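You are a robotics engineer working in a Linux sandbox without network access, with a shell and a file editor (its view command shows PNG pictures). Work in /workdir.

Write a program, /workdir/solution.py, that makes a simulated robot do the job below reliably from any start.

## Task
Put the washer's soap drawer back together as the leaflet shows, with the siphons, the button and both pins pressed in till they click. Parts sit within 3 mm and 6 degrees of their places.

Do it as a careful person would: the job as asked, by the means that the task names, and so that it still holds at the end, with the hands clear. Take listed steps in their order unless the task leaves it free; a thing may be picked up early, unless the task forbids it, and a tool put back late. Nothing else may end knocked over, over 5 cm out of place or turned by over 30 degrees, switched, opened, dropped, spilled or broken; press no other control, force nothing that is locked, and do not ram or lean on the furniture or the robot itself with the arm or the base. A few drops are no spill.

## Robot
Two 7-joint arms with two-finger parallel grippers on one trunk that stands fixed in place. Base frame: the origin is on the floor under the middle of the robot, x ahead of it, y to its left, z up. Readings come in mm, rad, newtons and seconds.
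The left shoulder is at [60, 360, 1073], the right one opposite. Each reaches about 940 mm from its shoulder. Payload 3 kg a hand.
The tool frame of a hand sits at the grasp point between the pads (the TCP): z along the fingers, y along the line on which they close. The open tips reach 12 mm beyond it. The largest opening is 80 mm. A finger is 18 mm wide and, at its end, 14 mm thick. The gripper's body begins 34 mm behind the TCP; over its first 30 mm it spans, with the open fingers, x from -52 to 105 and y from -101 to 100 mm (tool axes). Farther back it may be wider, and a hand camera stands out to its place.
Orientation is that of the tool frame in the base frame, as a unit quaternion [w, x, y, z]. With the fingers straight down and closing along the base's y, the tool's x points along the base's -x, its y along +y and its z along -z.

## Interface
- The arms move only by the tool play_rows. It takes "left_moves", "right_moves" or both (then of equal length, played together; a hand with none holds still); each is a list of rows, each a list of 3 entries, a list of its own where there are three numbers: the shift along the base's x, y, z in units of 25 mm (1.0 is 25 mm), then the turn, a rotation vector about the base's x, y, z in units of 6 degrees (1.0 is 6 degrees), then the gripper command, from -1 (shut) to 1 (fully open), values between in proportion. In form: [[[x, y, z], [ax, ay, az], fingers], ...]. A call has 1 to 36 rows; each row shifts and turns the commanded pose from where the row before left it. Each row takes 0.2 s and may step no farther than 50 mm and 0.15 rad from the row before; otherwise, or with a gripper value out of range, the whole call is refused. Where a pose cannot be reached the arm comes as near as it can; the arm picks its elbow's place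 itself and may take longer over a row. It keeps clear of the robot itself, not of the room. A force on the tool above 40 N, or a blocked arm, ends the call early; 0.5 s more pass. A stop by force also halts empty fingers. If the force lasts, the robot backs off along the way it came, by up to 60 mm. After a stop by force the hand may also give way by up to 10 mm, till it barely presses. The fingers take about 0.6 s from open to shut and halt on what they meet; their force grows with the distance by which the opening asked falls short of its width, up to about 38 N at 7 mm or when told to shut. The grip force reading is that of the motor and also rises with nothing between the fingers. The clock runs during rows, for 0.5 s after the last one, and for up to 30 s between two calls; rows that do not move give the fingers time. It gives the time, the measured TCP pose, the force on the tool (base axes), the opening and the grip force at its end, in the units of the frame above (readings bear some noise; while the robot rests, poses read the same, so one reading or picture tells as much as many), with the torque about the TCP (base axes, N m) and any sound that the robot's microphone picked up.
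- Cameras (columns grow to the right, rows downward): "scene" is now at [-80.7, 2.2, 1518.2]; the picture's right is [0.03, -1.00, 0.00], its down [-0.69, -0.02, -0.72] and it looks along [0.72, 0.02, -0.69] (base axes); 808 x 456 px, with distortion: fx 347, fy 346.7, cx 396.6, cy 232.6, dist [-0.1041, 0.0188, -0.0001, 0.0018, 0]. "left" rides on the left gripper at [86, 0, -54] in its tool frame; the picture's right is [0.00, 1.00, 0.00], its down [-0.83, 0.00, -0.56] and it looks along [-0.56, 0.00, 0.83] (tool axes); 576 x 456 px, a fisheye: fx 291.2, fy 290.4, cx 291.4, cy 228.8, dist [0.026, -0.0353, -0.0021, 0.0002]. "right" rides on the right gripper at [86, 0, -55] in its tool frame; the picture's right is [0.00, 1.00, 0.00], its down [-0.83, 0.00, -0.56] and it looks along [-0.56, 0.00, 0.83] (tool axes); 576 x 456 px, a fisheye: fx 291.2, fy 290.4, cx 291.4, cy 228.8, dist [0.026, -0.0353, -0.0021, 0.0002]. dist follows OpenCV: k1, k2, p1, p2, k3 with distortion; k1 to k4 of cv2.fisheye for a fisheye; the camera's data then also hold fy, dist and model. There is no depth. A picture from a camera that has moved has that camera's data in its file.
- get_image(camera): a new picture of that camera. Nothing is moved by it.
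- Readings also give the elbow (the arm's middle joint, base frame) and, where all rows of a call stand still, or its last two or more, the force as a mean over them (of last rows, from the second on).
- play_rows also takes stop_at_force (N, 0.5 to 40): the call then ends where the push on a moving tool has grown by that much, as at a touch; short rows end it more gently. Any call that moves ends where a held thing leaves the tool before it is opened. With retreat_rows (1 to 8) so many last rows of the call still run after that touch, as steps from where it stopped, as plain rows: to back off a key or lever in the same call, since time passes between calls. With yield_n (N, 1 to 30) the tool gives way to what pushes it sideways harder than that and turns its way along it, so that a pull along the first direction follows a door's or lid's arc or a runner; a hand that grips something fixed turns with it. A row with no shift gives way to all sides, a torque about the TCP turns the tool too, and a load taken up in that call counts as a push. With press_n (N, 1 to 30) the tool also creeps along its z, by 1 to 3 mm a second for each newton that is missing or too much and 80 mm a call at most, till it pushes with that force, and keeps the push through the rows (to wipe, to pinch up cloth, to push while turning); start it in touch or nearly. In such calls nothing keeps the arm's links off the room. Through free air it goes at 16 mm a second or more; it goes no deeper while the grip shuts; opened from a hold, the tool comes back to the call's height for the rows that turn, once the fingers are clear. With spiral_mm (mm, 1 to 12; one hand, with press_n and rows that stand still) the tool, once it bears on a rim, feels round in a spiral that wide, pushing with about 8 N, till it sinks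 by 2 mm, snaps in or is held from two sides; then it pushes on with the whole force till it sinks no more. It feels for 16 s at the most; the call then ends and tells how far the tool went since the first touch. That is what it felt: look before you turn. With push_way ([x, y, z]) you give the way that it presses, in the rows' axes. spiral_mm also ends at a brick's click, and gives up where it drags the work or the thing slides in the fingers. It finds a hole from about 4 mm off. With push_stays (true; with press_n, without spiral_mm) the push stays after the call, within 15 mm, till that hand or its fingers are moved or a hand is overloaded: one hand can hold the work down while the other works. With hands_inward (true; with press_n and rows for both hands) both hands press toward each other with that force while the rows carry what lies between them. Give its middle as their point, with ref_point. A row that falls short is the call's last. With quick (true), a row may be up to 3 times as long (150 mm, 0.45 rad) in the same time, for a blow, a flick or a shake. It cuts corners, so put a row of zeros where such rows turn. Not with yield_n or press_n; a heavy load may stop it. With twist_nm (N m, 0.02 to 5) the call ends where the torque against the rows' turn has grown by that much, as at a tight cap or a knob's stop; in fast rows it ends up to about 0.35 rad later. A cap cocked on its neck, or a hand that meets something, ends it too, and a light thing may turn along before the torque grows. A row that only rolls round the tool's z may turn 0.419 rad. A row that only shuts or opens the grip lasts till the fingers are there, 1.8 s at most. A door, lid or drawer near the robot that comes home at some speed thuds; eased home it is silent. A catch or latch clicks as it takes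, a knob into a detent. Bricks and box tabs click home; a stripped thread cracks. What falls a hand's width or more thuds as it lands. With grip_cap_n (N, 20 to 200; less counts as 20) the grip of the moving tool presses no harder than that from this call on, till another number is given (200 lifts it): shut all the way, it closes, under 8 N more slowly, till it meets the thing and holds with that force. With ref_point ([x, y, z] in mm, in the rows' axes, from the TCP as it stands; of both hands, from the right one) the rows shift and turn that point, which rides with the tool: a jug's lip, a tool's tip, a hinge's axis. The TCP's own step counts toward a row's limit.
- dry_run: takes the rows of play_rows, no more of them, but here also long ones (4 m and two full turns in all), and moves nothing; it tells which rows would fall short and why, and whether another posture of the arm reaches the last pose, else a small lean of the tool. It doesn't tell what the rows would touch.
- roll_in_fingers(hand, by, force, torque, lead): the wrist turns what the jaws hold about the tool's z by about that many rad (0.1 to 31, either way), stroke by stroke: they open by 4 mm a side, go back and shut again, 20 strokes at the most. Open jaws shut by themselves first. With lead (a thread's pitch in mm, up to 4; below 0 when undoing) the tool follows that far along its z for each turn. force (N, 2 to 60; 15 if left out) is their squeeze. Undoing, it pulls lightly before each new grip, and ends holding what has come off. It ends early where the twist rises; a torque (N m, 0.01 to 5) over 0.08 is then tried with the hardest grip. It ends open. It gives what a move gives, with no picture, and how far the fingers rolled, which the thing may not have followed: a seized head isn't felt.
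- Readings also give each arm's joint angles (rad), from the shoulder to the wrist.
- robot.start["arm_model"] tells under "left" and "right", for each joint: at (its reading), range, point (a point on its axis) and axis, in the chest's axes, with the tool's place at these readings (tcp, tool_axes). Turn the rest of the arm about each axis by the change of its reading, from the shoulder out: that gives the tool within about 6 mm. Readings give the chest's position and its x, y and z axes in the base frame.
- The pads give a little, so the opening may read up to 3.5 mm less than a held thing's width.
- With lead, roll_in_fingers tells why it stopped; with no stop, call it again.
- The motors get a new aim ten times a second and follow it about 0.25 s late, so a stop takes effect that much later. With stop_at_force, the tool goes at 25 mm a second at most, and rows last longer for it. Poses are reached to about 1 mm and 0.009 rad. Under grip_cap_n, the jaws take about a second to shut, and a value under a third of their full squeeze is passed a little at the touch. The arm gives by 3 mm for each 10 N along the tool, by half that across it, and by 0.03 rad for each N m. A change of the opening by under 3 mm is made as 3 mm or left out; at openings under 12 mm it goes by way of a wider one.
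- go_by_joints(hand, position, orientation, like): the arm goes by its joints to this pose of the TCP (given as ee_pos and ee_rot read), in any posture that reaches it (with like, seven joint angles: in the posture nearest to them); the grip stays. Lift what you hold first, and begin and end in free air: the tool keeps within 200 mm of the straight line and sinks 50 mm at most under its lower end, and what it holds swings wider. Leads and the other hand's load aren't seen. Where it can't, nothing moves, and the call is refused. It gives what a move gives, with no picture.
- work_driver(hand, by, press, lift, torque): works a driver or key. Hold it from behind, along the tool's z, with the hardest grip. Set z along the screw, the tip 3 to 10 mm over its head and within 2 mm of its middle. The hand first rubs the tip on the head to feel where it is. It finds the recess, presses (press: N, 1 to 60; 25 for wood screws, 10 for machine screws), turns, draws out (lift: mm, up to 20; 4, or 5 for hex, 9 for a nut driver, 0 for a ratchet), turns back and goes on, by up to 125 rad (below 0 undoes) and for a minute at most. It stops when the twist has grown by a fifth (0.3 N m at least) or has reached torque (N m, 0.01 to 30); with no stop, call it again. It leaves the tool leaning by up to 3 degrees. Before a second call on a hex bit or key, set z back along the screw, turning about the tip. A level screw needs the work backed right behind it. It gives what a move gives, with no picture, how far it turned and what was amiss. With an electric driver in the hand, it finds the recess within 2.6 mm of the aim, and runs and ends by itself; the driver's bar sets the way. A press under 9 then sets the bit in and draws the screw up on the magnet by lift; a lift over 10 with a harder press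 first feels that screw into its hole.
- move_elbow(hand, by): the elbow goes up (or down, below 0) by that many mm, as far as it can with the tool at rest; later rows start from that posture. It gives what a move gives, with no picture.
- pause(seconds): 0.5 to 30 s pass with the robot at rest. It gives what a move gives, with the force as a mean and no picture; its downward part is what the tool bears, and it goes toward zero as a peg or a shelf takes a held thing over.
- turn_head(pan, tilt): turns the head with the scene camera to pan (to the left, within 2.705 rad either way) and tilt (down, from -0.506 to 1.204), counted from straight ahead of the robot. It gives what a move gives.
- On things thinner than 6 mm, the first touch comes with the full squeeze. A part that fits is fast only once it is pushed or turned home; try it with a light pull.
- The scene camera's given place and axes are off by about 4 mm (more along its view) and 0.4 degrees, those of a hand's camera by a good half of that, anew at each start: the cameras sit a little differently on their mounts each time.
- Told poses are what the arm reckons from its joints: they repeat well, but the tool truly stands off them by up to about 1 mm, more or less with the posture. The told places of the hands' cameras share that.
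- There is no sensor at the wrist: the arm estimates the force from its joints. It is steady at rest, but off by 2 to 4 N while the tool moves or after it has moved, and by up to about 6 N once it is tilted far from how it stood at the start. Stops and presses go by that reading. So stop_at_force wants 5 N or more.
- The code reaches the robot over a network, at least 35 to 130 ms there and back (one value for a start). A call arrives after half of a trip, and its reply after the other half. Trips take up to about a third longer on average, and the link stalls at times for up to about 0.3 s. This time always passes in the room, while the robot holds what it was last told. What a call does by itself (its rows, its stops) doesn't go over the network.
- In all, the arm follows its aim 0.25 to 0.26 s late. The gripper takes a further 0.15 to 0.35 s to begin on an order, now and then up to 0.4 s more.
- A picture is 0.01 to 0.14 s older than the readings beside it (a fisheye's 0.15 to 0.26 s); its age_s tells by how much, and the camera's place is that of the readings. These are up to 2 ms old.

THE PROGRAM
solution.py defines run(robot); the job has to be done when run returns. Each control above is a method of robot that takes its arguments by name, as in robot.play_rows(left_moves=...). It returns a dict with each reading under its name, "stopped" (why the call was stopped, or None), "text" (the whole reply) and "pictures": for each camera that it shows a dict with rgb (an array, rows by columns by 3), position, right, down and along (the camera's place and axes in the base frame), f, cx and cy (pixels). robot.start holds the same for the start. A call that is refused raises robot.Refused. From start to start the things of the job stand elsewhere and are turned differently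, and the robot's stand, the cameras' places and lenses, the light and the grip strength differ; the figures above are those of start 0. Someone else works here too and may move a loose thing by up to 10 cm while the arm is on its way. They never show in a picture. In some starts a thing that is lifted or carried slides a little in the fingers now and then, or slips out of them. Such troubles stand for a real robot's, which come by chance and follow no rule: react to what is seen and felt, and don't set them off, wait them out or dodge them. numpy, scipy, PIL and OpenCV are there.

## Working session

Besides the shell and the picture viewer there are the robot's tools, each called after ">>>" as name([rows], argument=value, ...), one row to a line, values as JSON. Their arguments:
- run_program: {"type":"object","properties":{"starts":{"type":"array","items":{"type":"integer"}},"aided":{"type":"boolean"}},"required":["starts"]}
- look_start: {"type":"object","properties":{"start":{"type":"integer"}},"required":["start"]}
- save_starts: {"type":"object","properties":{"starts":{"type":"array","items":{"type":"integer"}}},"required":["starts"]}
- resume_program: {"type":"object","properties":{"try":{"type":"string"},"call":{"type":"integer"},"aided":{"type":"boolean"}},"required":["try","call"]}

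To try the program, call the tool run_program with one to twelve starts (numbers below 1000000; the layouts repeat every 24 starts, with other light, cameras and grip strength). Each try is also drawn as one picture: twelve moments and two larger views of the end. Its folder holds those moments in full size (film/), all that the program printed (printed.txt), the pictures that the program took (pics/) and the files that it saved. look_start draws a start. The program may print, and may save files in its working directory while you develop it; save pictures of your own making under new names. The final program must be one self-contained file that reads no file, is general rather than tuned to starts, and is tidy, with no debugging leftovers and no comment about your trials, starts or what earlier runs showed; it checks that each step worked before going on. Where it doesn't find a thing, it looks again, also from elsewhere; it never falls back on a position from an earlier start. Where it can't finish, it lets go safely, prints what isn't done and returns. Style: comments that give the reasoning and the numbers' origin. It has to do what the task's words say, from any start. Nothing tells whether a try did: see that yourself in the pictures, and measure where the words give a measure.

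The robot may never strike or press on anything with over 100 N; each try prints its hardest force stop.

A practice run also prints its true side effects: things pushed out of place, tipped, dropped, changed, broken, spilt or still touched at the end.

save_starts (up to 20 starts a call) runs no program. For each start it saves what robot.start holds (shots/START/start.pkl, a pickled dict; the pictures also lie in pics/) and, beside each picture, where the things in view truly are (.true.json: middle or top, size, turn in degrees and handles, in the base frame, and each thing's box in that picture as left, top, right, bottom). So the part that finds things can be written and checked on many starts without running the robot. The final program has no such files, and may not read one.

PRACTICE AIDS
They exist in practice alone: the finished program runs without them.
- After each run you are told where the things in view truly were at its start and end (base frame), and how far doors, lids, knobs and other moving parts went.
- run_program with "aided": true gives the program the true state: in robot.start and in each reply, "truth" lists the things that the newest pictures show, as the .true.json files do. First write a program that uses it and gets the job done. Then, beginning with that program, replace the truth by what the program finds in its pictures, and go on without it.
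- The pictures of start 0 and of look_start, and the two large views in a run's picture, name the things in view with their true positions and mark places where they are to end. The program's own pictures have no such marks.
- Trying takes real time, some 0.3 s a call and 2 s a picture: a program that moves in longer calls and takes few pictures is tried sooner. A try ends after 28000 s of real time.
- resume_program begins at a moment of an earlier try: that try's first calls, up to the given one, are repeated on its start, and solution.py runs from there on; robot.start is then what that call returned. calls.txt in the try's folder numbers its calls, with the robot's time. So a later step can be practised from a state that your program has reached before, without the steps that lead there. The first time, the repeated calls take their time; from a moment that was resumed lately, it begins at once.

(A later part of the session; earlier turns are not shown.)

>>> run_program(starts=[0,1,2,3,4,5,6,7,8,9,10,11], aided=true)

```text
start 0: the program ran to its end; ended at 42 s after 20 calls; force stops 0; side effects: none; picture: runs/010_start0/film.png
truly, at the start (base frame, mm): soap drawer body middle [764.0, 6.0, 772.0], turned -104.0 degrees; strainer middle [787.0, 323.0, 778.0], turned -89.0 degrees; gel gate middle [788.0, 273.0, 779.0], turned -89.0 degrees; prewash divider middle [786.0, 373.0, 778.0], turned -89.0 degrees; softener cup middle [787.0, 453.0, 762.0], turned 60.0 degrees; bleach cup middle [669.0, 226.0, 762.0], turned -1.0 degrees; cup cover middle [620.0, -65.0, 749.0], turned -87.0 degrees; drawer front middle [907.0, -243.0, 775.0], turned 77.0 degrees; softener siphon middle [641.0, -345.0, 751.0], turned -39.0 degrees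; bleach siphon middle [737.0, -461.0, 751.0], turned 81.0 degrees; release button middle [692.0, -260.0, 751.0], turned 82.0 degrees; locking pin middle [701.0, -205.0, 748.0], turned 153.0 degrees; locking pin middle [625.0, -263.0, 748.0], turned 101.0 degrees; pin holder middle [780.0, -350.0, 752.0], turned -90.0 degrees; draining block middle [787.0, 323.0, 751.0], turned -89.0 degrees
truly, at the end (base frame, mm): soap drawer body middle [764.0, 6.0, 772.0], turned -104.0 degrees; strainer middle [787.0, 323.0, 778.0], turned -89.0 degrees; gel gate middle [788.0, 273.0, 779.0], turned -89.0 degrees; prewash divider middle [786.0, 373.0, 778.0], turned -89.0 degrees; softener cup middle [787.0, 453.0, 762.0], turned 60.0 degrees; bleach cup middle [669.0, 226.0, 762.0], turned -1.0 degrees; cup cover middle [620.0, -65.0, 749.0], turned -87.0 degrees; drawer front middle [907.0, -243.0, 775.0], turned 77.0 degrees; softener siphon middle [641.0, -345.0, 751.0], turned -39.0 degrees; bleach siphon middle [737.0, -461.0, 751.0], turned 81.0 degrees; release button middle [692.0, -260.0, 751.0], turned 82.0 degrees; locking pin middle [701.0, -205.0, 748.0], turned 153.0 degrees; locking pin middle [625.0, -263.0, 748.0], turned 101.0 degrees

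start 1: the program ran to its end; ended at 42 s after 20 calls; force stops 0; side effects: none; picture: runs/010_start1/film.png
truly, at the start (base frame, mm): soap drawer body middle [759.0, 49.0, 772.0], turned -68.0 degrees; strainer middle [858.0, 300.0, 778.0], turned -91.0 degrees; gel gate middle [858.0, 250.0, 779.0], turned -91.0 degrees; prewash divider middle [859.0, 350.0, 778.0], turned -91.0 degrees; softener cup middle [681.0, 255.0, 762.0], turned 111.0 degrees; bleach cup middle [586.0, 440.0, 762.0], turned -25.0 degrees; cup cover middle [572.0, 81.0, 749.0], turned 106.0 degrees; drawer front middle [616.0, -176.0, 775.0], turned 130.0 degrees; softener siphon middle [580.0, -339.0, 751.0], turned 80.0 degrees; bleach siphon middle [781.0, -185.0, 751.0], turned -82.0 degrees; release button middle [844.0, -140.0, 751.0], turned 119.0 degrees; locking pin middle [899.0, -117.0, 748.0], turned -68.0 degrees; locking pin middle [605.0, -274.0, 748.0], turned 89.0 degrees; pin holder middle [780.0, -350.0, 752.0], turned -90.0 degrees; draining block middle [858.0, 300.0, 751.0], turned -91.0 degrees
truly, at the end (base frame, mm): soap drawer body middle [759.0, 49.0, 772.0], turned -68.0 degrees; strainer middle [858.0, 300.0, 778.0], turned -91.0 degrees; gel gate middle [858.0, 250.0, 779.0], turned -91.0 degrees; prewash divider middle [859.0, 350.0, 778.0], turned -91.0 degrees; softener cup middle [681.0, 255.0, 762.0], turned 111.0 degrees; bleach cup middle [586.0, 440.0, 762.0], turned -25.0 degrees; cup cover middle [572.0, 81.0, 749.0], turned 106.0 degrees; drawer front middle [616.0, -176.0, 775.0], turned 130.0 degrees; softener siphon middle [580.0, -339.0, 751.0], turned 80.0 degrees; bleach siphon middle [781.0, -185.0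, 751.0], turned -82.0 degrees; release button middle [844.0, -140.0, 751.0], turned 119.0 degrees; locking pin middle [899.0, -117.0, 748.0], turned -68.0 degrees; locking pin middle [605.0, -274.0, 748.0], turned 89.0 degrees

start 2: the program ran to its end; ended at 41 s after 20 calls; force stops 0; side effects: none; picture: runs/010_start2/film.png
truly, at the start (base frame, mm): soap drawer body middle [721.0, 29.0, 772.0], turned 83.0 degrees; strainer middle [628.0, 300.0, 778.0], turned -88.0 degrees; gel gate middle [629.0, 250.0, 779.0], turned -88.0 degrees; prewash divider middle [626.0, 350.0, 778.0], turned -88.0 degrees; softener cup middle [529.0, 431.0, 762.0], turned -171.0 degrees; bleach cup middle [418.0, 239.0, 762.0], turned -157.0 degrees; cup cover middle [431.0, -117.0, 749.0], turned 62.0 degrees; drawer front middle [779.0, -198.0, 775.0], turned 178.0 degrees; softener siphon middle [510.0, -379.0, 751.0], turned 65.0 degrees; bleach siphon middle [596.0, -273.0, 751.0], turned 55.0 degrees; release button middle [438.0, -300.0, 751.0], turned -146.0 degrees; locking pin middle [655.0, -163.0, 748.0], turned -75.0 degrees; locking pin middle [541.0, -157.0, 748.0], turned -132.0 degrees; pin holder middle [630.0, -350.0, 752.0], turned -90.0 degrees; draining block middle [628.0, 300.0, 751.0], turned -88.0 degrees
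truly, at the end (base frame, mm): soap drawer body middle [721.0, 29.0, 772.0], turned 83.0 degrees; strainer middle [628.0, 300.0, 778.0], turned -88.0 degrees; gel gate middle [629.0, 250.0, 779.0], turned -88.0 degrees; prewash divider middle [626.0, 350.0, 778.0], turned -88.0 degrees; softener cup middle [529.0, 431.0, 762.0], turned -171.0 degrees; bleach cup middle [418.0, 239.0, 762.0], turned -157.0 degrees; cup cover middle [431.0, -117.0, 749.0], turned 62.0 degrees; drawer front middle [779.0, -198.0, 775.0], turned 178.0 degrees; softener siphon middle [510.0, -379.0, 751.0], turned 65.0 degrees; bleach siphon middle [596.0, -273.0, 751.0], turned 55.0 degrees; release button middle [438.0, -300.0, 751.0], turned -146.0 degrees; locking pin middle [655.0, -163.0, 748.0], turned -75.0 degrees; locking pin middle [541.0, -157.0, 748.0], turned -132.0 degrees; pin holder middle [630.0, -350.0, 752.0], turned -90.0 degrees; draining block middle [628.0, 300.0, 751.0], turned -88.0 degrees

start 3: the program ran to its end; ended at 43 s after 20 calls; force stops 0; side effects: none; picture: runs/010_start3/film.png
truly, at the start (base frame, mm): soap drawer body middle [660.0, 189.0, 772.0], turned 82.0 degrees; strainer middle [638.0, 425.0, 778.0], turned -91.0 degrees; gel gate middle [637.0, 375.0, 779.0], turned -91.0 degrees; prewash divider middle [639.0, 475.0, 778.0], turned -91.0 degrees; softener cup middle [547.0, 591.0, 762.0], turned 140.0 degrees; bleach cup middle [502.0, 344.0, 762.0], turned 4.0 degrees; cup cover middle [498.0, 196.0, 749.0], turned -78.0 degrees; drawer front middle [789.0, -24.0, 775.0], turned 178.0 degrees; softener siphon middle [506.0, -5.0, 751.0], turned 84.0 degrees; bleach siphon middle [621.0, 10.0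, 751.0], turned -72.0 degrees; release button middle [685.0, -315.0, 751.0], turned -24.0 degrees; locking pin middle [736.0, -175.0, 748.0], turned -104.0 degrees; locking pin middle [683.0, -43.0, 748.0], turned -95.0 degrees; draining block middle [638.0, 425.0, 751.0], turned -91.0 degrees; pin holder middle [680.0, -250.0, 752.0], turned -90.0 degrees; leaflet middle [955.0, 50.0, 873.0], turned -92.0 degrees
truly, at the end (base frame, mm): soap drawer body middle [660.0, 189.0, 772.0], turned 82.0 degrees; strainer middle [638.0, 425.0, 778.0], turned -91.0 degrees; gel gate middle [637.0, 375.0, 779.0], turned -91.0 degrees; prewash divider middle [639.0, 475.0, 778.0], turned -91.0 degrees; softener cup middle [547.0, 591.0, 762.0], turned 140.0 degrees; bleach cup middle [502.0, 344.0, 762.0], turned 4.0 degrees; cup cover middle [498.0, 196.0, 749.0], turned -78.0 degrees; drawer front middle [789.0, -24.0, 775.0], turned 178.0 degrees; softener siphon middle [506.0, -5.0, 751.0], turned 84.0 degrees; bleach siphon middle [621.0, 10.0, 751.0], turned -72.0 degrees; release button middle [685.0, -315.0, 751.0], turned -24.0 degrees; locking pin middle [736.0, -175.0, 748.0], turned -104.0 degrees; locking pin middle [683.0, -43.0, 748.0], turned -95.0 degrees; draining block middle [638.0, 425.0, 751.0], turned -91.0 degrees

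start 4: the program ran to its end; ended at 42 s after 20 calls; force stops 0; side effects: none; picture: runs/010_start4/film.png
truly, at the start (base frame, mm): soap drawer body middle [793.0, 140.0, 772.0], turned 93.0 degrees; strainer middle [694.0, 366.0, 778.0], turned -87.0 degrees; gel gate middle [697.0, 316.0, 779.0], turned -87.0 degrees; prewash divider middle [691.0, 416.0, 778.0], turned -87.0 degrees; softener cup middle [628.0, 511.0, 762.0], turned -159.0 degrees; bleach cup middle [549.0, 430.0, 762.0], turned -177.0 degrees; cup cover middle [628.0, -25.0, 749.0], turned -97.0 degrees; drawer front middle [837.0, -131.0, 775.0], turned -105.0 degrees; softener siphon middle [709.0, -188.0, 751.0], turned 155.0 degrees; bleach siphon middle [523.0, -334.0, 751.0], turned 129.0 degrees; release button middle [582.0, -269.0, 751.0], turned -46.0 degrees; locking pin middle [715.0, -31.0, 748.0], turned 4.0 degrees; locking pin middle [900.0, -215.0, 748.0], turned -20.0 degrees; pin holder middle [730.0, -300.0, 752.0], turned -90.0 degrees; draining block middle [694.0, 366.0, 751.0], turned -87.0 degrees
truly, at the end (base frame, mm): soap drawer body middle [793.0, 140.0, 772.0], turned 93.0 degrees; strainer middle [694.0, 366.0, 778.0], turned -87.0 degrees; gel gate middle [697.0, 316.0, 779.0], turned -87.0 degrees; prewash divider middle [691.0, 416.0, 778.0], turned -87.0 degrees; softener cup middle [628.0, 511.0, 762.0], turned -159.0 degrees; bleach cup middle [549.0, 430.0, 762.0], turned -177.0 degrees; cup cover middle [628.0, -25.0, 749.0], turned -97.0 degrees; drawer front middle [837.0, -131.0, 775.0], turned -105.0 degrees; softener siphon middle [709.0, -188.0, 751.0], turned 155.0 degrees; bleach siphon middle [523.0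, -334.0, 751.0], turned 129.0 degrees; release button middle [582.0, -269.0, 751.0], turned -46.0 degrees; locking pin middle [715.0, -31.0, 748.0], turned 4.0 degrees; locking pin middle [900.0, -215.0, 748.0], turned -20.0 degrees

start 5: the program ran to its end; ended at 43 s after 20 calls; force stops 0; side effects: none; picture: runs/010_start5/film.png
truly, at the start (base frame, mm): soap drawer body middle [774.0, -3.0, 772.0], turned 4.0 degrees; strainer middle [761.0, 206.0, 778.0], turned -51.0 degrees; gel gate middle [793.0, 167.0, 779.0], turned -51.0 degrees; prewash divider middle [730.0, 245.0, 778.0], turned -51.0 degrees; softener cup middle [579.0, 252.0, 762.0], turned -82.0 degrees; bleach cup middle [688.0, 419.0, 762.0], turned 8.0 degrees; cup cover middle [557.0, 83.0, 749.0], turned 89.0 degrees; drawer front middle [564.0, -254.0, 775.0], turned -57.0 degrees; softener siphon middle [603.0, -467.0, 751.0], turned 44.0 degrees; bleach siphon middle [618.0, -353.0, 751.0], turned -2.0 degrees; release button middle [836.0, -194.0, 751.0], turned 134.0 degrees; locking pin middle [552.0, -119.0, 748.0], turned -108.0 degrees; locking pin middle [678.0, -149.0, 748.0], turned -153.0 degrees; draining block middle [761.0, 206.0, 751.0], turned -51.0 degrees; pin holder middle [730.0, -350.0, 752.0], turned -90.0 degrees
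truly, at the end (base frame, mm): soap drawer body middle [774.0, -3.0, 772.0], turned 4.0 degrees; strainer middle [761.0, 206.0, 778.0], turned -51.0 degrees; gel gate middle [793.0, 167.0, 779.0], turned -51.0 degrees; prewash divider middle [730.0, 245.0, 778.0], turned -51.0 degrees; softener cup middle [579.0, 252.0, 762.0], turned -82.0 degrees; bleach cup middle [688.0, 419.0, 762.0], turned 8.0 degrees; cup cover middle [557.0, 83.0, 749.0], turned 89.0 degrees; drawer front middle [564.0, -254.0, 775.0], turned -57.0 degrees; softener siphon middle [603.0, -467.0, 751.0], turned 44.0 degrees; bleach siphon middle [618.0, -353.0, 751.0], turned -2.0 degrees; release button middle [836.0, -194.0, 751.0], turned 134.0 degrees; locking pin middle [552.0, -119.0, 748.0], turned -108.0 degrees; locking pin middle [678.0, -149.0, 748.0], turned -153.0 degrees

start 6: the program ran to its end; ended at 42 s after 20 calls; force stops 0; side effects: none; picture: runs/010_start6/film.png
truly, at the start (base frame, mm): soap drawer body middle [600.0, 19.0, 772.0], turned 24.0 degrees; strainer middle [679.0, 295.0, 778.0], turned -101.0 degrees; gel gate middle [669.0, 246.0, 779.0], turned -101.0 degrees; prewash divider middle [689.0, 344.0, 778.0], turned -101.0 degrees; softener cup middle [530.0, 364.0, 762.0], turned 156.0 degrees; bleach cup middle [455.0, 227.0, 762.0], turned 46.0 degrees; cup cover middle [378.0, -10.0, 749.0], turned -67.0 degrees; drawer front middle [655.0, -206.0, 775.0], turned 88.0 degrees; softener siphon middle [474.0, -156.0, 751.0], turned 59.0 degrees; bleach siphon middle [418.0, -319.0, 751.0], turned -72.0 degrees; release button middle [686.0, -124.0, 751.0], turned -169.0 degrees; locking pin middle [770.0, -246.0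, 748.0], turned -109.0 degrees; locking pin middle [763.0, -453.0, 748.0], turned 41.0 degrees; pin holder middle [580.0, -400.0, 752.0], turned -90.0 degrees; draining block middle [679.0, 295.0, 751.0], turned -101.0 degrees; leaflet middle [853.0, 16.0, 873.0], turned -90.0 degrees
truly, at the end (base frame, mm): soap drawer body middle [600.0, 19.0, 772.0], turned 24.0 degrees; strainer middle [679.0, 295.0, 778.0], turned -101.0 degrees; gel gate middle [669.0, 246.0, 779.0], turned -101.0 degrees; prewash divider middle [689.0, 344.0, 778.0], turned -101.0 degrees; softener cup middle [530.0, 364.0, 762.0], turned 156.0 degrees; bleach cup middle [455.0, 227.0, 762.0], turned 46.0 degrees; cup cover middle [378.0, -10.0, 749.0], turned -67.0 degrees; drawer front middle [655.0, -206.0, 775.0], turned 88.0 degrees; softener siphon middle [474.0, -156.0, 751.0], turned 59.0 degrees; bleach siphon middle [418.0, -319.0, 751.0], turned -72.0 degrees; release button middle [686.0, -124.0, 751.0], turned -169.0 degrees; locking pin middle [770.0, -246.0, 748.0], turned -109.0 degrees; locking pin middle [763.0, -453.0, 748.0], turned 41.0 degrees; pin holder middle [580.0, -400.0, 752.0], turned -90.0 degrees

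start 7: the program ran to its end; ended at 41 s after 20 calls; force stops 0; side effects: none; picture: runs/010_start7/film.png
truly, at the start (base frame, mm): soap drawer body middle [805.0, -85.0, 772.0], turned 82.0 degrees; strainer middle [782.0, 188.0, 778.0], turned -111.0 degrees; gel gate middle [764.0, 141.0, 779.0], turned -111.0 degrees; prewash divider middle [800.0, 235.0, 778.0], turned -111.0 degrees; softener cup middle [632.0, -55.0, 762.0], turned -131.0 degrees; bleach cup middle [594.0, 231.0, 762.0], turned 31.0 degrees; cup cover middle [536.0, 39.0, 749.0], turned -98.0 degrees; drawer front middle [923.0, -356.0, 775.0], turned 135.0 degrees; softener siphon middle [573.0, -323.0, 751.0], turned -39.0 degrees; bleach siphon middle [645.0, -470.0, 751.0], turned 96.0 degrees; release button middle [629.0, -403.0, 751.0], turned -130.0 degrees; locking pin middle [540.0, -99.0, 748.0], turned 155.0 degrees; locking pin middle [749.0, -470.0, 748.0], turned -173.0 degrees; draining block middle [782.0, 188.0, 751.0], turned -111.0 degrees; pin holder middle [730.0, -400.0, 752.0], turned -90.0 degrees
truly, at the end (base frame, mm): soap drawer body middle [805.0, -85.0, 772.0], turned 82.0 degrees; strainer middle [782.0, 188.0, 778.0], turned -111.0 degrees; gel gate middle [764.0, 141.0, 779.0], turned -111.0 degrees; prewash divider middle [800.0, 235.0, 778.0], turned -111.0 degrees; softener cup middle [632.0, -55.0, 762.0], turned -131.0 degrees; bleach cup middle [594.0, 231.0, 762.0], turned 31.0 degrees; cup cover middle [536.0, 39.0, 749.0], turned -98.0 degrees; drawer front middle [923.0, -356.0, 775.0], turned 135.0 degrees; softener siphon middle [573.0, -323.0, 751.0], turned -39.0 degrees; bleach siphon middle [645.0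, -470.0, 751.0], turned 96.0 degrees; release button middle [629.0, -403.0, 751.0], turned -130.0 degrees; locking pin middle [540.0, -99.0, 748.0], turned 155.0 degrees; locking pin middle [749.0, -470.0, 748.0], turned -173.0 degrees

start 8: the program ran to its end; ended at 42 s after 20 calls; force stops 0; side effects: none; picture: runs/010_start8/film.png
truly, at the start (base frame, mm): soap drawer body middle [594.0, 128.0, 772.0], turned -174.0 degrees; strainer middle [724.0, 355.0, 778.0], turned -87.0 degrees; gel gate middle [726.0, 305.0, 779.0], turned -87.0 degrees; prewash divider middle [722.0, 405.0, 778.0], turned -87.0 degrees; softener cup middle [584.0, 319.0, 762.0], turned -64.0 degrees; bleach cup middle [491.0, 420.0, 762.0], turned -94.0 degrees; cup cover middle [812.0, 78.0, 749.0], turned -110.0 degrees; drawer front middle [852.0, -335.0, 775.0], turned 169.0 degrees; softener siphon middle [522.0, -12.0, 751.0], turned -85.0 degrees; bleach siphon middle [697.0, -71.0, 751.0], turned 162.0 degrees; release button middle [498.0, -304.0, 751.0], turned -100.0 degrees; locking pin middle [639.0, -408.0, 748.0], turned -88.0 degrees; locking pin middle [618.0, -161.0, 748.0], turned 109.0 degrees; draining block middle [724.0, 355.0, 751.0], turned -87.0 degrees; pin holder middle [680.0, -350.0, 752.0], turned -90.0 degrees
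truly, at the end (base frame, mm): soap drawer body middle [594.0, 128.0, 772.0], turned -174.0 degrees; strainer middle [724.0, 355.0, 778.0], turned -87.0 degrees; gel gate middle [726.0, 305.0, 779.0], turned -87.0 degrees; prewash divider middle [722.0, 405.0, 778.0], turned -87.0 degrees; softener cup middle [584.0, 319.0, 762.0], turned -64.0 degrees; bleach cup middle [491.0, 420.0, 762.0], turned -94.0 degrees; cup cover middle [812.0, 78.0, 749.0], turned -110.0 degrees; drawer front middle [852.0, -335.0, 775.0], turned 169.0 degrees; softener siphon middle [522.0, -12.0, 751.0], turned -85.0 degrees; bleach siphon middle [697.0, -71.0, 751.0], turned 162.0 degrees; release button middle [498.0, -304.0, 751.0], turned -100.0 degrees; locking pin middle [639.0, -408.0, 748.0], turned -88.0 degrees; locking pin middle [618.0, -161.0, 748.0], turned 109.0 degrees; pin holder middle [680.0, -350.0, 752.0], turned -90.0 degrees

start 9: the program ran to its end; ended at 40 s after 20 calls; force stops 0; side effects: none; picture: runs/010_start9/film.png
truly, at the start (base frame, mm): soap drawer body middle [703.0, -70.0, 772.0], turned 11.0 degrees; strainer middle [726.0, 332.0, 778.0], turned -80.0 degrees; gel gate middle [734.0, 283.0, 779.0], turned -80.0 degrees; prewash divider middle [717.0, 381.0, 778.0], turned -80.0 degrees; softener cup middle [613.0, 470.0, 762.0], turned 70.0 degrees; bleach cup middle [534.0, 369.0, 762.0], turned 91.0 degrees; cup cover middle [559.0, 93.0, 749.0], turned -161.0 degrees; drawer front middle [547.0, -460.0, 775.0], turned 50.0 degrees; softener siphon middle [445.0, -131.0, 751.0], turned -86.0 degrees; bleach siphon middle [656.0, -203.0, 751.0], turned -30.0 degrees; release button middle [846.0, -281.0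, 751.0], turned -89.0 degrees; locking pin middle [760.0, -210.0, 748.0], turned -168.0 degrees; locking pin middle [559.0, -192.0, 748.0], turned 82.0 degrees; pin holder middle [680.0, -350.0, 752.0], turned -90.0 degrees; draining block middle [726.0, 332.0, 751.0], turned -80.0 degrees
truly, at the end (base frame, mm): soap drawer body middle [703.0, -70.0, 772.0], turned 11.0 degrees; strainer middle [726.0, 332.0, 778.0], turned -80.0 degrees; gel gate middle [734.0, 283.0, 779.0], turned -80.0 degrees; prewash divider middle [717.0, 381.0, 778.0], turned -80.0 degrees; softener cup middle [613.0, 470.0, 762.0], turned 70.0 degrees; bleach cup middle [534.0, 369.0, 762.0], turned 91.0 degrees; cup cover middle [559.0, 93.0, 749.0], turned -161.0 degrees; drawer front middle [547.0, -460.0, 775.0], turned 50.0 degrees; softener siphon middle [445.0, -131.0, 751.0], turned -86.0 degrees; bleach siphon middle [656.0, -203.0, 751.0], turned -30.0 degrees; release button middle [846.0, -281.0, 751.0], turned -89.0 degrees; locking pin middle [760.0, -210.0, 748.0], turned -168.0 degrees; locking pin middle [559.0, -192.0, 748.0], turned 82.0 degrees; pin holder middle [680.0, -350.0, 752.0], turned -90.0 degrees

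start 10: the program ran to its end; ended at 43 s after 20 calls; force stops 0; side effects: none; picture: runs/010_start10/film.png
truly, at the start (base frame, mm): soap drawer body middle [790.0, 26.0, 772.0], turned -84.0 degrees; strainer middle [819.0, 292.0, 778.0], turned -72.0 degrees; gel gate middle [835.0, 245.0, 779.0], turned -72.0 degrees; prewash divider middle [804.0, 340.0, 778.0], turned -72.0 degrees; softener cup middle [537.0, 197.0, 762.0], turned 6.0 degrees; bleach cup middle [496.0, 46.0, 762.0], turned -123.0 degrees; cup cover middle [595.0, -106.0, 749.0], turned 36.0 degrees; drawer front middle [834.0, -217.0, 775.0], turned -179.0 degrees; softener siphon middle [737.0, -319.0, 751.0], turned -175.0 degrees; bleach siphon middle [687.0, -233.0, 751.0], turned 117.0 degrees; release button middle [818.0, -354.0, 751.0], turned 171.0 degrees; locking pin middle [621.0, -254.0, 748.0], turned 169.0 degrees; locking pin middle [597.0, -341.0, 748.0], turned 78.0 degrees; draining block middle [819.0, 292.0, 751.0], turned -72.0 degrees
truly, at the end (base frame, mm): soap drawer body middle [790.0, 26.0, 772.0], turned -84.0 degrees; strainer middle [819.0, 292.0, 778.0], turned -72.0 degrees; gel gate middle [835.0, 245.0, 779.0], turned -72.0 degrees; prewash divider middle [804.0, 340.0, 778.0], turned -72.0 degrees; softener cup middle [537.0, 197.0, 762.0], turned 6.0 degrees; bleach cup middle [496.0, 46.0, 762.0], turned -123.0 degrees; cup cover middle [595.0, -106.0, 749.0], turned 36.0 degrees; drawer front middle [834.0, -217.0, 775.0], turned -179.0 degrees; softener siphon middle [737.0, -319.0, 751.0], turned -175.0 degrees; bleach siphon middle [687.0, -233.0, 751.0], turned 117.0 degrees; release button middle [818.0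, -354.0, 751.0], turned 171.0 degrees; locking pin middle [621.0, -254.0, 748.0], turned 169.0 degrees; locking pin middle [597.0, -341.0, 748.0], turned 78.0 degrees

start 11: the program ran to its end; ended at 42 s after 20 calls; force stops 0; side effects: none; picture: runs/010_start11/film.png
truly, at the start (base frame, mm): soap drawer body middle [588.0, 143.0, 772.0], turned 79.0 degrees; strainer middle [660.0, 384.0, 778.0], turned -69.0 degrees; gel gate middle [678.0, 337.0, 779.0], turned -69.0 degrees; prewash divider middle [642.0, 430.0, 778.0], turned -69.0 degrees; softener cup middle [782.0, 213.0, 762.0], turned 98.0 degrees; bleach cup middle [642.0, 559.0, 762.0], turned -89.0 degrees; cup cover middle [483.0, 485.0, 749.0], turned 68.0 degrees; drawer front middle [618.0, -334.0, 775.0], turned 98.0 degrees; softener siphon middle [789.0, -87.0, 751.0], turned -106.0 degrees; bleach siphon middle [442.0, 167.0, 751.0], turned 131.0 degrees; release button middle [515.0, -116.0, 751.0], turned 12.0 degrees; locking pin middle [745.0, -30.0, 748.0], turned -102.0 degrees; locking pin middle [541.0, -237.0, 748.0], turned 149.0 degrees; draining block middle [660.0, 384.0, 751.0], turned -69.0 degrees; pin holder middle [680.0, -250.0, 752.0], turned -90.0 degrees
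truly, at the end (base frame, mm): soap drawer body middle [588.0, 143.0, 772.0], turned 79.0 degrees; strainer middle [660.0, 384.0, 778.0], turned -69.0 degrees; gel gate middle [678.0, 337.0, 779.0], turned -69.0 degrees; prewash divider middle [642.0, 430.0, 778.0], turned -69.0 degrees; softener cup middle [782.0, 213.0, 762.0], turned 98.0 degrees; bleach cup middle [642.0, 559.0, 762.0], turned -89.0 degrees; cup cover middle [483.0, 485.0, 749.0], turned 68.0 degrees; drawer front middle [618.0, -334.0, 775.0], turned 98.0 degrees; softener siphon middle [789.0, -87.0, 751.0], turned -106.0 degrees; bleach siphon middle [442.0, 167.0, 751.0], turned 131.0 degrees; release button middle [515.0, -116.0, 751.0], turned 12.0 degrees; locking pin middle [745.0, -30.0, 748.0], turned -102.0 degrees; locking pin middle [541.0, -237.0, 748.0], turned 149.0 degrees; draining block middle [660.0, 384.0, 751.0], turned -69.0 degrees
```

>>> run_program(starts=[12,13,14,15,16,17,18,19,20,21,22,23], aided=true)

```text
start 12: the program ran to its end; ended at 43 s after 20 calls; force stops 0; side effects: none; picture: runs/011_start12/film.png
truly, at the start (base frame, mm): soap drawer body middle [797.0, 30.0, 772.0], turned 138.0 degrees; strainer middle [735.0, 294.0, 778.0], turned -113.0 degrees; gel gate middle [716.0, 248.0, 779.0], turned -113.0 degrees; prewash divider middle [755.0, 341.0, 778.0], turned -113.0 degrees; softener cup middle [562.0, 383.0, 762.0], turned 172.0 degrees; bleach cup middle [592.0, 150.0, 762.0], turned 109.0 degrees; cup cover middle [571.0, -9.0, 749.0], turned 60.0 degrees; drawer front middle [836.0, -205.0, 775.0], turned -170.0 degrees; softener siphon middle [677.0, -162.0, 751.0], turned 109.0 degrees; bleach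 siphon middle [741.0, -186.0, 751.0], turned -83.0 degrees; release button middle [676.0, -244.0, 751.0], turned -141.0 degrees; locking pin middle [572.0, -376.0, 748.0], turned -80.0 degrees; locking pin middle [543.0, -310.0, 748.0], turned -149.0 degrees; draining block middle [735.0, 294.0, 751.0], turned -113.0 degrees; pin holder middle [780.0, -350.0, 752.0], turned -90.0 degrees
truly, at the end (base frame, mm): soap drawer body middle [797.0, 30.0, 772.0], turned 138.0 degrees; strainer middle [735.0, 294.0, 778.0], turned -113.0 degrees; gel gate middle [716.0, 248.0, 779.0], turned -113.0 degrees; prewash divider middle [755.0, 341.0, 778.0], turned -113.0 degrees; softener cup middle [562.0, 383.0, 762.0], turned 172.0 degrees; bleach cup middle [592.0, 150.0, 762.0], turned 109.0 degrees; cup cover middle [571.0, -9.0, 749.0], turned 60.0 degrees; drawer front middle [836.0, -205.0, 775.0], turned -170.0 degrees; softener siphon middle [677.0, -162.0, 751.0], turned 109.0 degrees; bleach siphon middle [741.0, -186.0, 751.0], turned -83.0 degrees; release button middle [676.0, -244.0, 751.0], turned -141.0 degrees; locking pin middle [572.0, -376.0, 748.0], turned -80.0 degrees; locking pin middle [543.0, -310.0, 748.0], turned -149.0 degrees

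start 13: the program ran to its end; ended at 40 s after 20 calls; force stops 0; side effects: none; picture: runs/011_start13/film.png
truly, at the start (base frame, mm): soap drawer body middle [793.0, 130.0, 772.0], turned 59.0 degrees; strainer middle [793.0, 375.0, 778.0], turned -90.0 degrees; gel gate middle [793.0, 325.0, 779.0], turned -90.0 degrees; prewash divider middle [793.0, 425.0, 778.0], turned -90.0 degrees; softener cup middle [891.0, 386.0, 762.0], turned 100.0 degrees; bleach cup middle [685.0, 469.0, 762.0], turned 142.0 degrees; cup cover middle [591.0, 190.0, 749.0], turned -79.0 degrees; drawer front middle [733.0, -71.0, 775.0], turned -94.0 degrees; softener siphon middle [619.0, -113.0, 751.0], turned 109.0 degrees; bleach siphon middle [729.0, -139.0, 751.0], turned -1.0 degrees; release button middle [880.0, -76.0, 751.0], turned -106.0 degrees; locking pin middle [598.0, 19.0, 748.0], turned -157.0 degrees; locking pin middle [550.0, -245.0, 748.0], turned -163.0 degrees; pin holder middle [780.0, -250.0, 752.0], turned -90.0 degrees; draining block middle [793.0, 375.0, 751.0], turned -90.0 degrees
truly, at the end (base frame, mm): soap drawer body middle [793.0, 130.0, 772.0], turned 59.0 degrees; strainer middle [793.0, 375.0, 778.0], turned -90.0 degrees; gel gate middle [793.0, 325.0, 779.0], turned -90.0 degrees; prewash divider middle [793.0, 425.0, 778.0], turned -90.0 degrees; softener cup middle [891.0, 386.0, 762.0], turned 100.0 degrees; bleach cup middle [685.0, 469.0, 762.0], turned 142.0 degrees; cup cover middle [591.0, 190.0, 749.0], turned -79.0 degrees; drawer front middle [733.0, -71.0, 775.0], turned -94.0 degrees; softener siphon middle [619.0, -113.0, 751.0], turned 109.0 degrees; bleach siphon middle [729.0, -139.0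, 751.0], turned -1.0 degrees; release button middle [880.0, -76.0, 751.0], turned -106.0 degrees; locking pin middle [598.0, 19.0, 748.0], turned -157.0 degrees; locking pin middle [550.0, -245.0, 748.0], turned -163.0 degrees

start 14: the program ran to its end; ended at 42 s after 20 calls; force stops 0; side effects: none; picture: runs/011_start14/film.png
truly, at the start (base frame, mm): soap drawer body middle [524.0, 65.0, 772.0], turned 26.0 degrees; strainer middle [708.0, 343.0, 778.0], turned -105.0 degrees; gel gate middle [695.0, 295.0, 779.0], turned -105.0 degrees; prewash divider middle [721.0, 391.0, 778.0], turned -105.0 degrees; softener cup middle [718.0, -11.0, 762.0], turned 122.0 degrees; bleach cup middle [482.0, 376.0, 762.0], turned -117.0 degrees; cup cover middle [693.0, -217.0, 749.0], turned -11.0 degrees; drawer front middle [410.0, -149.0, 775.0], turned 1.0 degrees; softener siphon middle [695.0, -434.0, 751.0], turned 179.0 degrees; bleach siphon middle [555.0, -423.0, 751.0], turned -169.0 degrees; release button middle [856.0, -284.0, 751.0], turned -26.0 degrees; locking pin middle [769.0, -343.0, 748.0], turned -110.0 degrees; locking pin middle [549.0, -98.0, 748.0], turned -40.0 degrees; pin holder middle [630.0, -350.0, 752.0], turned -90.0 degrees; draining block middle [708.0, 343.0, 751.0], turned -105.0 degrees
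truly, at the end (base frame, mm): soap drawer body middle [524.0, 65.0, 772.0], turned 26.0 degrees; strainer middle [708.0, 343.0, 778.0], turned -105.0 degrees; gel gate middle [695.0, 295.0, 779.0], turned -105.0 degrees; prewash divider middle [721.0, 391.0, 778.0], turned -105.0 degrees; softener cup middle [718.0, -11.0, 762.0], turned 122.0 degrees; bleach cup middle [482.0, 376.0, 762.0], turned -117.0 degrees; cup cover middle [693.0, -217.0, 749.0], turned -11.0 degrees; drawer front middle [410.0, -149.0, 775.0], turned 1.0 degrees; softener siphon middle [695.0, -434.0, 751.0], turned 179.0 degrees; bleach siphon middle [555.0, -423.0, 751.0], turned -169.0 degrees; release button middle [856.0, -284.0, 751.0], turned -26.0 degrees; locking pin middle [769.0, -343.0, 748.0], turned -110.0 degrees; locking pin middle [549.0, -98.0, 748.0], turned -40.0 degrees; pin holder middle [630.0, -350.0, 752.0], turned -90.0 degrees

start 15: the program ran to its end; ended at 43 s after 20 calls; force stops 0; side effects: none; picture: runs/011_start15/film.png
truly, at the start (base frame, mm): soap drawer body middle [728.0, 112.0, 772.0], turned 106.0 degrees; strainer middle [766.0, 354.0, 778.0], turned -59.0 degrees; gel gate middle [792.0, 311.0, 779.0], turned -59.0 degrees; prewash divider middle [741.0, 397.0, 778.0], turned -59.0 degrees; softener cup middle [483.0, 297.0, 762.0], turned -119.0 degrees; bleach cup middle [507.0, 482.0, 762.0], turned 77.0 degrees; cup cover middle [513.0, 138.0, 749.0], turned -93.0 degrees; drawer front middle [725.0, -137.0, 775.0], turned 176.0 degrees; softener siphon middle [590.0, -88.0, 751.0], turned 112.0 degrees; bleach siphon middle [520.0, 3.0, 751.0], turned 141.0 degrees; release button middle [648.0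, -308.0, 751.0], turned -32.0 degrees; locking pin middle [484.0, -172.0, 748.0], turned -114.0 degrees; locking pin middle [661.0, -70.0, 748.0], turned -106.0 degrees; draining block middle [766.0, 354.0, 751.0], turned -59.0 degrees; pin holder middle [680.0, -250.0, 752.0], turned -90.0 degrees; leaflet middle [959.0, -3.0, 873.0], turned -85.0 degrees
truly, at the end (base frame, mm): soap drawer body middle [728.0, 112.0, 772.0], turned 106.0 degrees; strainer middle [766.0, 354.0, 778.0], turned -59.0 degrees; gel gate middle [792.0, 311.0, 779.0], turned -59.0 degrees; prewash divider middle [741.0, 397.0, 778.0], turned -59.0 degrees; softener cup middle [483.0, 297.0, 762.0], turned -119.0 degrees; bleach cup middle [507.0, 482.0, 762.0], turned 77.0 degrees; cup cover middle [513.0, 138.0, 749.0], turned -93.0 degrees; drawer front middle [725.0, -137.0, 775.0], turned 176.0 degrees; softener siphon middle [590.0, -88.0, 751.0], turned 112.0 degrees; bleach siphon middle [520.0, 3.0, 751.0], turned 141.0 degrees; release button middle [648.0, -308.0, 751.0], turned -32.0 degrees; locking pin middle [484.0, -172.0, 748.0], turned -114.0 degrees; locking pin middle [661.0, -70.0, 748.0], turned -106.0 degrees

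start 16: the program ran to its end; ended at 43 s after 20 calls; force stops 0; side effects: none; picture: runs/011_start16/film.png
truly, at the start (base frame, mm): soap drawer body middle [780.0, 63.0, 772.0], turned -156.0 degrees; strainer middle [610.0, 415.0, 778.0], turned -86.0 degrees; gel gate middle [613.0, 365.0, 779.0], turned -86.0 degrees; prewash divider middle [607.0, 465.0, 778.0], turned -86.0 degrees; softener cup middle [509.0, 379.0, 762.0], turned -98.0 degrees; bleach cup middle [688.0, 578.0, 762.0], turned 17.0 degrees; cup cover middle [541.0, 59.0, 749.0], turned -52.0 degrees; drawer front middle [570.0, -160.0, 775.0], turned 10.0 degrees; softener siphon middle [833.0, -104.0, 751.0], turned 75.0 degrees; bleach siphon middle [590.0, -284.0, 751.0], turned 165.0 degrees; release button middle [772.0, -191.0, 751.0], turned 70.0 degrees; locking pin middle [762.0, -111.0, 748.0], turned -8.0 degrees; locking pin middle [652.0, -194.0, 748.0], turned -91.0 degrees; pin holder middle [730.0, -250.0, 752.0], turned -90.0 degrees; draining block middle [610.0, 415.0, 751.0], turned -86.0 degrees
truly, at the end (base frame, mm): soap drawer body middle [780.0, 63.0, 772.0], turned -156.0 degrees; strainer middle [610.0, 415.0, 778.0], turned -86.0 degrees; gel gate middle [613.0, 365.0, 779.0], turned -86.0 degrees; prewash divider middle [607.0, 465.0, 778.0], turned -86.0 degrees; softener cup middle [509.0, 379.0, 762.0], turned -98.0 degrees; bleach cup middle [688.0, 578.0, 762.0], turned 17.0 degrees; cup cover middle [541.0, 59.0, 749.0], turned -52.0 degrees; drawer front middle [570.0, -160.0, 775.0], turned 10.0 degrees; softener siphon middle [833.0, -104.0, 751.0], turned 75.0 degrees; bleach siphon middle [590.0, -284.0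, 751.0], turned 165.0 degrees; release button middle [772.0, -191.0, 751.0], turned 70.0 degrees; locking pin middle [762.0, -111.0, 748.0], turned -8.0 degrees; locking pin middle [652.0, -194.0, 748.0], turned -91.0 degrees; draining block middle [610.0, 415.0, 751.0], turned -86.0 degrees

start 17: the program ran to its end; ended at 43 s after 20 calls; force stops 0; side effects: none; picture: runs/011_start17/film.png
truly, at the start (base frame, mm): soap drawer body middle [738.0, 53.0, 772.0], turned -11.0 degrees; strainer middle [810.0, 254.0, 778.0], turned -67.0 degrees; gel gate middle [829.0, 208.0, 779.0], turned -67.0 degrees; prewash divider middle [790.0, 300.0, 778.0], turned -67.0 degrees; softener cup middle [522.0, 142.0, 762.0], turned 80.0 degrees; bleach cup middle [676.0, 347.0, 762.0], turned -88.0 degrees; cup cover middle [522.0, -37.0, 749.0], turned -76.0 degrees; drawer front middle [838.0, -165.0, 775.0], turned 2.0 degrees; softener siphon middle [765.0, -116.0, 751.0], turned -105.0 degrees; bleach siphon middle [583.0, -191.0, 751.0], turned 110.0 degrees; release button middle [693.0, -80.0, 751.0], turned -24.0 degrees; locking pin middle [647.0, -257.0, 748.0], turned -113.0 degrees; locking pin middle [823.0, -472.0, 748.0], turned 176.0 degrees; draining block middle [810.0, 254.0, 751.0], turned -67.0 degrees; pin holder middle [730.0, -400.0, 752.0], turned -90.0 degrees
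truly, at the end (base frame, mm): soap drawer body middle [738.0, 53.0, 772.0], turned -11.0 degrees; strainer middle [810.0, 254.0, 778.0], turned -67.0 degrees; gel gate middle [829.0, 208.0, 779.0], turned -67.0 degrees; prewash divider middle [790.0, 300.0, 778.0], turned -67.0 degrees; softener cup middle [522.0, 142.0, 762.0], turned 80.0 degrees; bleach cup middle [676.0, 347.0, 762.0], turned -88.0 degrees; cup cover middle [522.0, -37.0, 749.0], turned -76.0 degrees; drawer front middle [838.0, -165.0, 775.0], turned 2.0 degrees; softener siphon middle [765.0, -116.0, 751.0], turned -105.0 degrees; bleach siphon middle [583.0, -191.0, 751.0], turned 110.0 degrees; release button middle [693.0, -80.0, 751.0], turned -24.0 degrees; locking pin middle [647.0, -257.0, 748.0], turned -113.0 degrees; locking pin middle [823.0, -472.0, 748.0], turned 176.0 degrees

start 18: the program ran to its end; ended at 42 s after 20 calls; force stops 0; side effects: none; picture: runs/011_start18/film.png
truly, at the start (base frame, mm): soap drawer body middle [730.0, -14.0, 772.0], turned -105.0 degrees; strainer middle [781.0, 293.0, 778.0], turned -114.0 degrees; gel gate middle [760.0, 248.0, 779.0], turned -114.0 degrees; prewash divider middle [802.0, 339.0, 778.0], turned -114.0 degrees; softener cup middle [508.0, 128.0, 762.0], turned -174.0 degrees; bleach cup middle [587.0, 268.0, 762.0], turned -120.0 degrees; cup cover middle [505.0, -132.0, 749.0], turned 157.0 degrees; drawer front middle [842.0, -308.0, 775.0], turned 94.0 degrees; softener siphon middle [509.0, -266.0, 751.0], turned -117.0 degrees; bleach siphon middle [654.0, -497.0, 751.0], turned 26.0 degrees; release button middle [653.0, -216.0, 751.0], turned -5.0 degrees; locking pin middle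 [727.0, -355.0, 748.0], turned -87.0 degrees; locking pin middle [673.0, -281.0, 748.0], turned -118.0 degrees; pin holder middle [680.0, -400.0, 752.0], turned -90.0 degrees; draining block middle [781.0, 293.0, 751.0], turned -114.0 degrees
truly, at the end (base frame, mm): soap drawer body middle [730.0, -14.0, 772.0], turned -105.0 degrees; strainer middle [781.0, 293.0, 778.0], turned -114.0 degrees; gel gate middle [760.0, 248.0, 779.0], turned -114.0 degrees; prewash divider middle [802.0, 339.0, 778.0], turned -114.0 degrees; softener cup middle [508.0, 128.0, 762.0], turned -174.0 degrees; bleach cup middle [587.0, 268.0, 762.0], turned -120.0 degrees; cup cover middle [505.0, -132.0, 749.0], turned 157.0 degrees; drawer front middle [842.0, -308.0, 775.0], turned 94.0 degrees; softener siphon middle [509.0, -266.0, 751.0], turned -117.0 degrees; bleach siphon middle [654.0, -497.0, 751.0], turned 26.0 degrees; release button middle [653.0, -216.0, 751.0], turned -5.0 degrees; locking pin middle [727.0, -355.0, 748.0], turned -87.0 degrees; locking pin middle [673.0, -281.0, 748.0], turned -118.0 degrees; pin holder middle [680.0, -400.0, 752.0], turned -90.0 degrees

start 19: the program ran to its end; ended at 44 s after 20 calls; force stops 0; side effects: none; picture: runs/011_start19/film.png
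truly, at the start (base frame, mm): soap drawer body middle [788.0, 115.0, 772.0], turned 106.0 degrees; strainer middle [724.0, 346.0, 778.0], turned -90.0 degrees; gel gate middle [724.0, 296.0, 779.0], turned -90.0 degrees; prewash divider middle [724.0, 396.0, 778.0], turned -90.0 degrees; softener cup middle [882.0, 344.0, 762.0], turned -37.0 degrees; bleach cup middle [591.0, 386.0, 762.0], turned -129.0 degrees; cup cover middle [610.0, 65.0, 749.0], turned -90.0 degrees; drawer front middle [637.0, -162.0, 775.0], turned 118.0 degrees; softener siphon middle [803.0, -120.0, 751.0], turned -156.0 degrees; bleach siphon middle [563.0, -263.0, 751.0], turned 24.0 degrees; release button middle [639.0, -382.0, 751.0], turned -109.0 degrees; locking pin middle [501.0, -141.0, 748.0], turned -169.0 degrees; locking pin middle [827.0, -189.0, 748.0], turned -36.0 degrees; pin holder middle [730.0, -300.0, 752.0], turned -90.0 degrees; draining block middle [724.0, 346.0, 751.0], turned -90.0 degrees
truly, at the end (base frame, mm): soap drawer body middle [788.0, 115.0, 772.0], turned 106.0 degrees; strainer middle [724.0, 346.0, 778.0], turned -90.0 degrees; gel gate middle [724.0, 296.0, 779.0], turned -90.0 degrees; prewash divider middle [724.0, 396.0, 778.0], turned -90.0 degrees; softener cup middle [882.0, 344.0, 762.0], turned -37.0 degrees; bleach cup middle [591.0, 386.0, 762.0], turned -129.0 degrees; cup cover middle [610.0, 65.0, 749.0], turned -90.0 degrees; drawer front middle [637.0, -162.0, 775.0], turned 118.0 degrees; softener siphon middle [803.0, -120.0, 751.0], turned -156.0 degrees; bleach siphon middle [563.0, -263.0, 751.0], turned 24.0 degrees; release button middle [639.0, -382.0, 751.0], turned -109.0 degrees; locking pin middle [501.0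, -141.0, 748.0], turned -169.0 degrees; locking pin middle [827.0, -189.0, 748.0], turned -36.0 degrees

start 20: the program ran to its end; ended at 41 s after 20 calls; force stops 0; side effects: none; picture: runs/011_start20/film.png
truly, at the start (base frame, mm): soap drawer body middle [675.0, 107.0, 772.0], turned 81.0 degrees; strainer middle [667.0, 338.0, 778.0], turned -96.0 degrees; gel gate middle [662.0, 288.0, 779.0], turned -96.0 degrees; prewash divider middle [673.0, 387.0, 778.0], turned -96.0 degrees; softener cup middle [882.0, 318.0, 762.0], turned -54.0 degrees; bleach cup middle [629.0, 498.0, 762.0], turned 130.0 degrees; cup cover middle [491.0, 315.0, 749.0], turned 69.0 degrees; drawer front middle [592.0, -145.0, 775.0], turned -45.0 degrees; softener siphon middle [669.0, -377.0, 751.0], turned 41.0 degrees; bleach siphon middle [541.0, 17.0, 751.0], turned -72.0 degrees; release button middle [779.0, -119.0, 751.0], turned 72.0 degrees; locking pin middle [841.0, -338.0, 748.0], turned 3.0 degrees; locking pin middle [553.0, -326.0, 748.0], turned -179.0 degrees; draining block middle [667.0, 338.0, 751.0], turned -96.0 degrees; pin holder middle [680.0, -300.0, 752.0], turned -90.0 degrees
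truly, at the end (base frame, mm): soap drawer body middle [675.0, 107.0, 772.0], turned 81.0 degrees; strainer middle [667.0, 338.0, 778.0], turned -96.0 degrees; gel gate middle [662.0, 288.0, 779.0], turned -96.0 degrees; prewash divider middle [673.0, 387.0, 778.0], turned -96.0 degrees; softener cup middle [882.0, 318.0, 762.0], turned -54.0 degrees; bleach cup middle [629.0, 498.0, 762.0], turned 130.0 degrees; cup cover middle [491.0, 315.0, 749.0], turned 69.0 degrees; drawer front middle [592.0, -145.0, 775.0], turned -45.0 degrees; softener siphon middle [669.0, -377.0, 751.0], turned 41.0 degrees; bleach siphon middle [541.0, 17.0, 751.0], turned -72.0 degrees; release button middle [779.0, -119.0, 751.0], turned 72.0 degrees; locking pin middle [841.0, -338.0, 748.0], turned 3.0 degrees; locking pin middle [553.0, -326.0, 748.0], turned -179.0 degrees; draining block middle [667.0, 338.0, 751.0], turned -96.0 degrees

start 21: the program ran to its end; ended at 41 s after 20 calls; force stops 0; side effects: none; picture: runs/011_start21/film.png
truly, at the start (base frame, mm): soap drawer body middle [619.0, -55.0, 772.0], turned -70.0 degrees; strainer middle [671.0, 201.0, 778.0], turned -86.0 degrees; gel gate middle [675.0, 151.0, 779.0], turned -86.0 degrees; prewash divider middle [668.0, 251.0, 778.0], turned -86.0 degrees; softener cup middle [483.0, 158.0, 762.0], turned -154.0 degrees; bleach cup middle [491.0, 326.0, 762.0], turned 144.0 degrees; cup cover middle [463.0, -44.0, 749.0], turned -90.0 degrees; drawer front middle [782.0, -90.0, 775.0], turned 172.0 degrees; softener siphon middle [692.0, -472.0, 751.0], turned 41.0 degrees; bleach siphon middle [548.0, -267.0, 751.0], turned -94.0 degrees; release button middle [776.0,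 -454.0, 751.0], turned 0.0 degrees; locking pin middle [496.0, -366.0, 748.0], turned -114.0 degrees; locking pin middle [718.0, -225.0, 748.0], turned -122.0 degrees; draining block middle [671.0, 201.0, 751.0], turned -86.0 degrees; leaflet middle [971.0, 98.0, 873.0], turned -81.0 degrees; pin holder middle [680.0, -400.0, 752.0], turned -90.0 degrees
truly, at the end (base frame, mm): soap drawer body middle [619.0, -55.0, 772.0], turned -70.0 degrees; strainer middle [671.0, 201.0, 778.0], turned -86.0 degrees; gel gate middle [675.0, 151.0, 779.0], turned -86.0 degrees; prewash divider middle [668.0, 251.0, 778.0], turned -86.0 degrees; softener cup middle [483.0, 158.0, 762.0], turned -154.0 degrees; bleach cup middle [491.0, 326.0, 762.0], turned 144.0 degrees; cup cover middle [463.0, -44.0, 749.0], turned -90.0 degrees; drawer front middle [782.0, -90.0, 775.0], turned 172.0 degrees; softener siphon middle [692.0, -472.0, 751.0], turned 41.0 degrees; bleach siphon middle [548.0, -267.0, 751.0], turned -94.0 degrees; release button middle [776.0, -454.0, 751.0], turned 0.0 degrees; locking pin middle [496.0, -366.0, 748.0], turned -114.0 degrees; locking pin middle [718.0, -225.0, 748.0], turned -122.0 degrees; pin holder middle [680.0, -400.0, 752.0], turned -90.0 degrees

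start 22: the program ran to its end; ended at 39 s after 20 calls; force stops 0; side effects: none; picture: runs/011_start22/film.png
truly, at the start (base frame, mm): soap drawer body middle [616.0, 128.0, 772.0], turned -86.0 degrees; strainer middle [631.0, 369.0, 778.0], turned -79.0 degrees; gel gate middle [641.0, 320.0, 779.0], turned -79.0 degrees; prewash divider middle [621.0, 418.0, 778.0], turned -79.0 degrees; softener cup middle [461.0, 504.0, 762.0], turned 49.0 degrees; bleach cup middle [804.0, 431.0, 762.0], turned -147.0 degrees; cup cover middle [446.0, 241.0, 749.0], turned -125.0 degrees; drawer front middle [440.0, 59.0, 775.0], turned -51.0 degrees; softener siphon middle [434.0, -43.0, 751.0], turned 169.0 degrees; bleach siphon middle [509.0, -319.0, 751.0], turned -38.0 degrees; release button middle [527.0, -63.0, 751.0], turned 174.0 degrees; locking pin middle [738.0, 5.0, 748.0], turned -73.0 degrees; locking pin middle [740.0, -296.0, 748.0], turned 148.0 degrees; pin holder middle [630.0, -250.0, 752.0], turned -90.0 degrees; draining block middle [631.0, 369.0, 751.0], turned -79.0 degrees
truly, at the end (base frame, mm): soap drawer body middle [616.0, 128.0, 772.0], turned -86.0 degrees; strainer middle [631.0, 369.0, 778.0], turned -79.0 degrees; gel gate middle [641.0, 320.0, 779.0], turned -79.0 degrees; prewash divider middle [621.0, 418.0, 778.0], turned -79.0 degrees; softener cup middle [461.0, 504.0, 762.0], turned 49.0 degrees; bleach cup middle [804.0, 431.0, 762.0], turned -147.0 degrees; cup cover middle [446.0, 241.0, 749.0], turned -125.0 degrees; drawer front middle [440.0, 59.0, 775.0], turned -51.0 degrees; softener siphon middle [434.0, -43.0, 751.0], turned 169.0 degrees; bleach siphon middle [509.0, -319.0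, 751.0], turned -38.0 degrees; release button middle [527.0, -63.0, 751.0], turned 174.0 degrees; locking pin middle [738.0, 5.0, 748.0], turned -73.0 degrees; locking pin middle [740.0, -296.0, 748.0], turned 148.0 degrees; draining block middle [631.0, 369.0, 751.0], turned -79.0 degrees

start 23: the program ran to its end; ended at 43 s after 20 calls; force stops 0; side effects: none; picture: runs/011_start23/film.png
truly, at the start (base frame, mm): soap drawer body middle [706.0, -24.0, 772.0], turned -83.0 degrees; strainer middle [663.0, 295.0, 778.0], turned -67.0 degrees; gel gate middle [683.0, 249.0, 779.0], turned -67.0 degrees; prewash divider middle [644.0, 341.0, 778.0], turned -67.0 degrees; softener cup middle [849.0, 228.0, 762.0], turned -20.0 degrees; bleach cup middle [544.0, 36.0, 762.0], turned 14.0 degrees; cup cover middle [508.0, -107.0, 749.0], turned 82.0 degrees; drawer front middle [625.0, -295.0, 775.0], turned 124.0 degrees; softener siphon middle [773.0, -197.0, 751.0], turned 64.0 degrees; bleach siphon middle [407.0, -131.0, 750.0], turned -152.0 degrees; release button middle [859.0, -409.0, 751.0], turned 106.0 degrees; locking pin middle [815.0, -421.0, 748.0], turned -14.0 degrees; locking pin middle [489.0, -248.0, 748.0], turned -149.0 degrees; draining block middle [663.0, 295.0, 751.0], turned -67.0 degrees; pin holder middle [680.0, -400.0, 752.0], turned -90.0 degrees
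truly, at the end (base frame, mm): soap drawer body middle [706.0, -24.0, 772.0], turned -83.0 degrees; strainer middle [663.0, 295.0, 778.0], turned -67.0 degrees; gel gate middle [683.0, 249.0, 779.0], turned -67.0 degrees; prewash divider middle [644.0, 341.0, 778.0], turned -67.0 degrees; softener cup middle [849.0, 228.0, 762.0], turned -20.0 degrees; bleach cup middle [544.0, 36.0, 762.0], turned 14.0 degrees; cup cover middle [508.0, -107.0, 749.0], turned 82.0 degrees; drawer front middle [625.0, -295.0, 775.0], turned 124.0 degrees; softener siphon middle [773.0, -197.0, 751.0], turned 64.0 degrees; bleach siphon middle [407.0, -131.0, 750.0], turned -152.0 degrees; release button middle [859.0, -409.0, 751.0], turned 106.0 degrees; locking pin middle [815.0, -421.0, 748.0], turned -14.0 degrees; locking pin middle [489.0, -248.0, 748.0], turned -149.0 degrees; pin holder middle [680.0, -400.0, 752.0], turned -90.0 degrees
```

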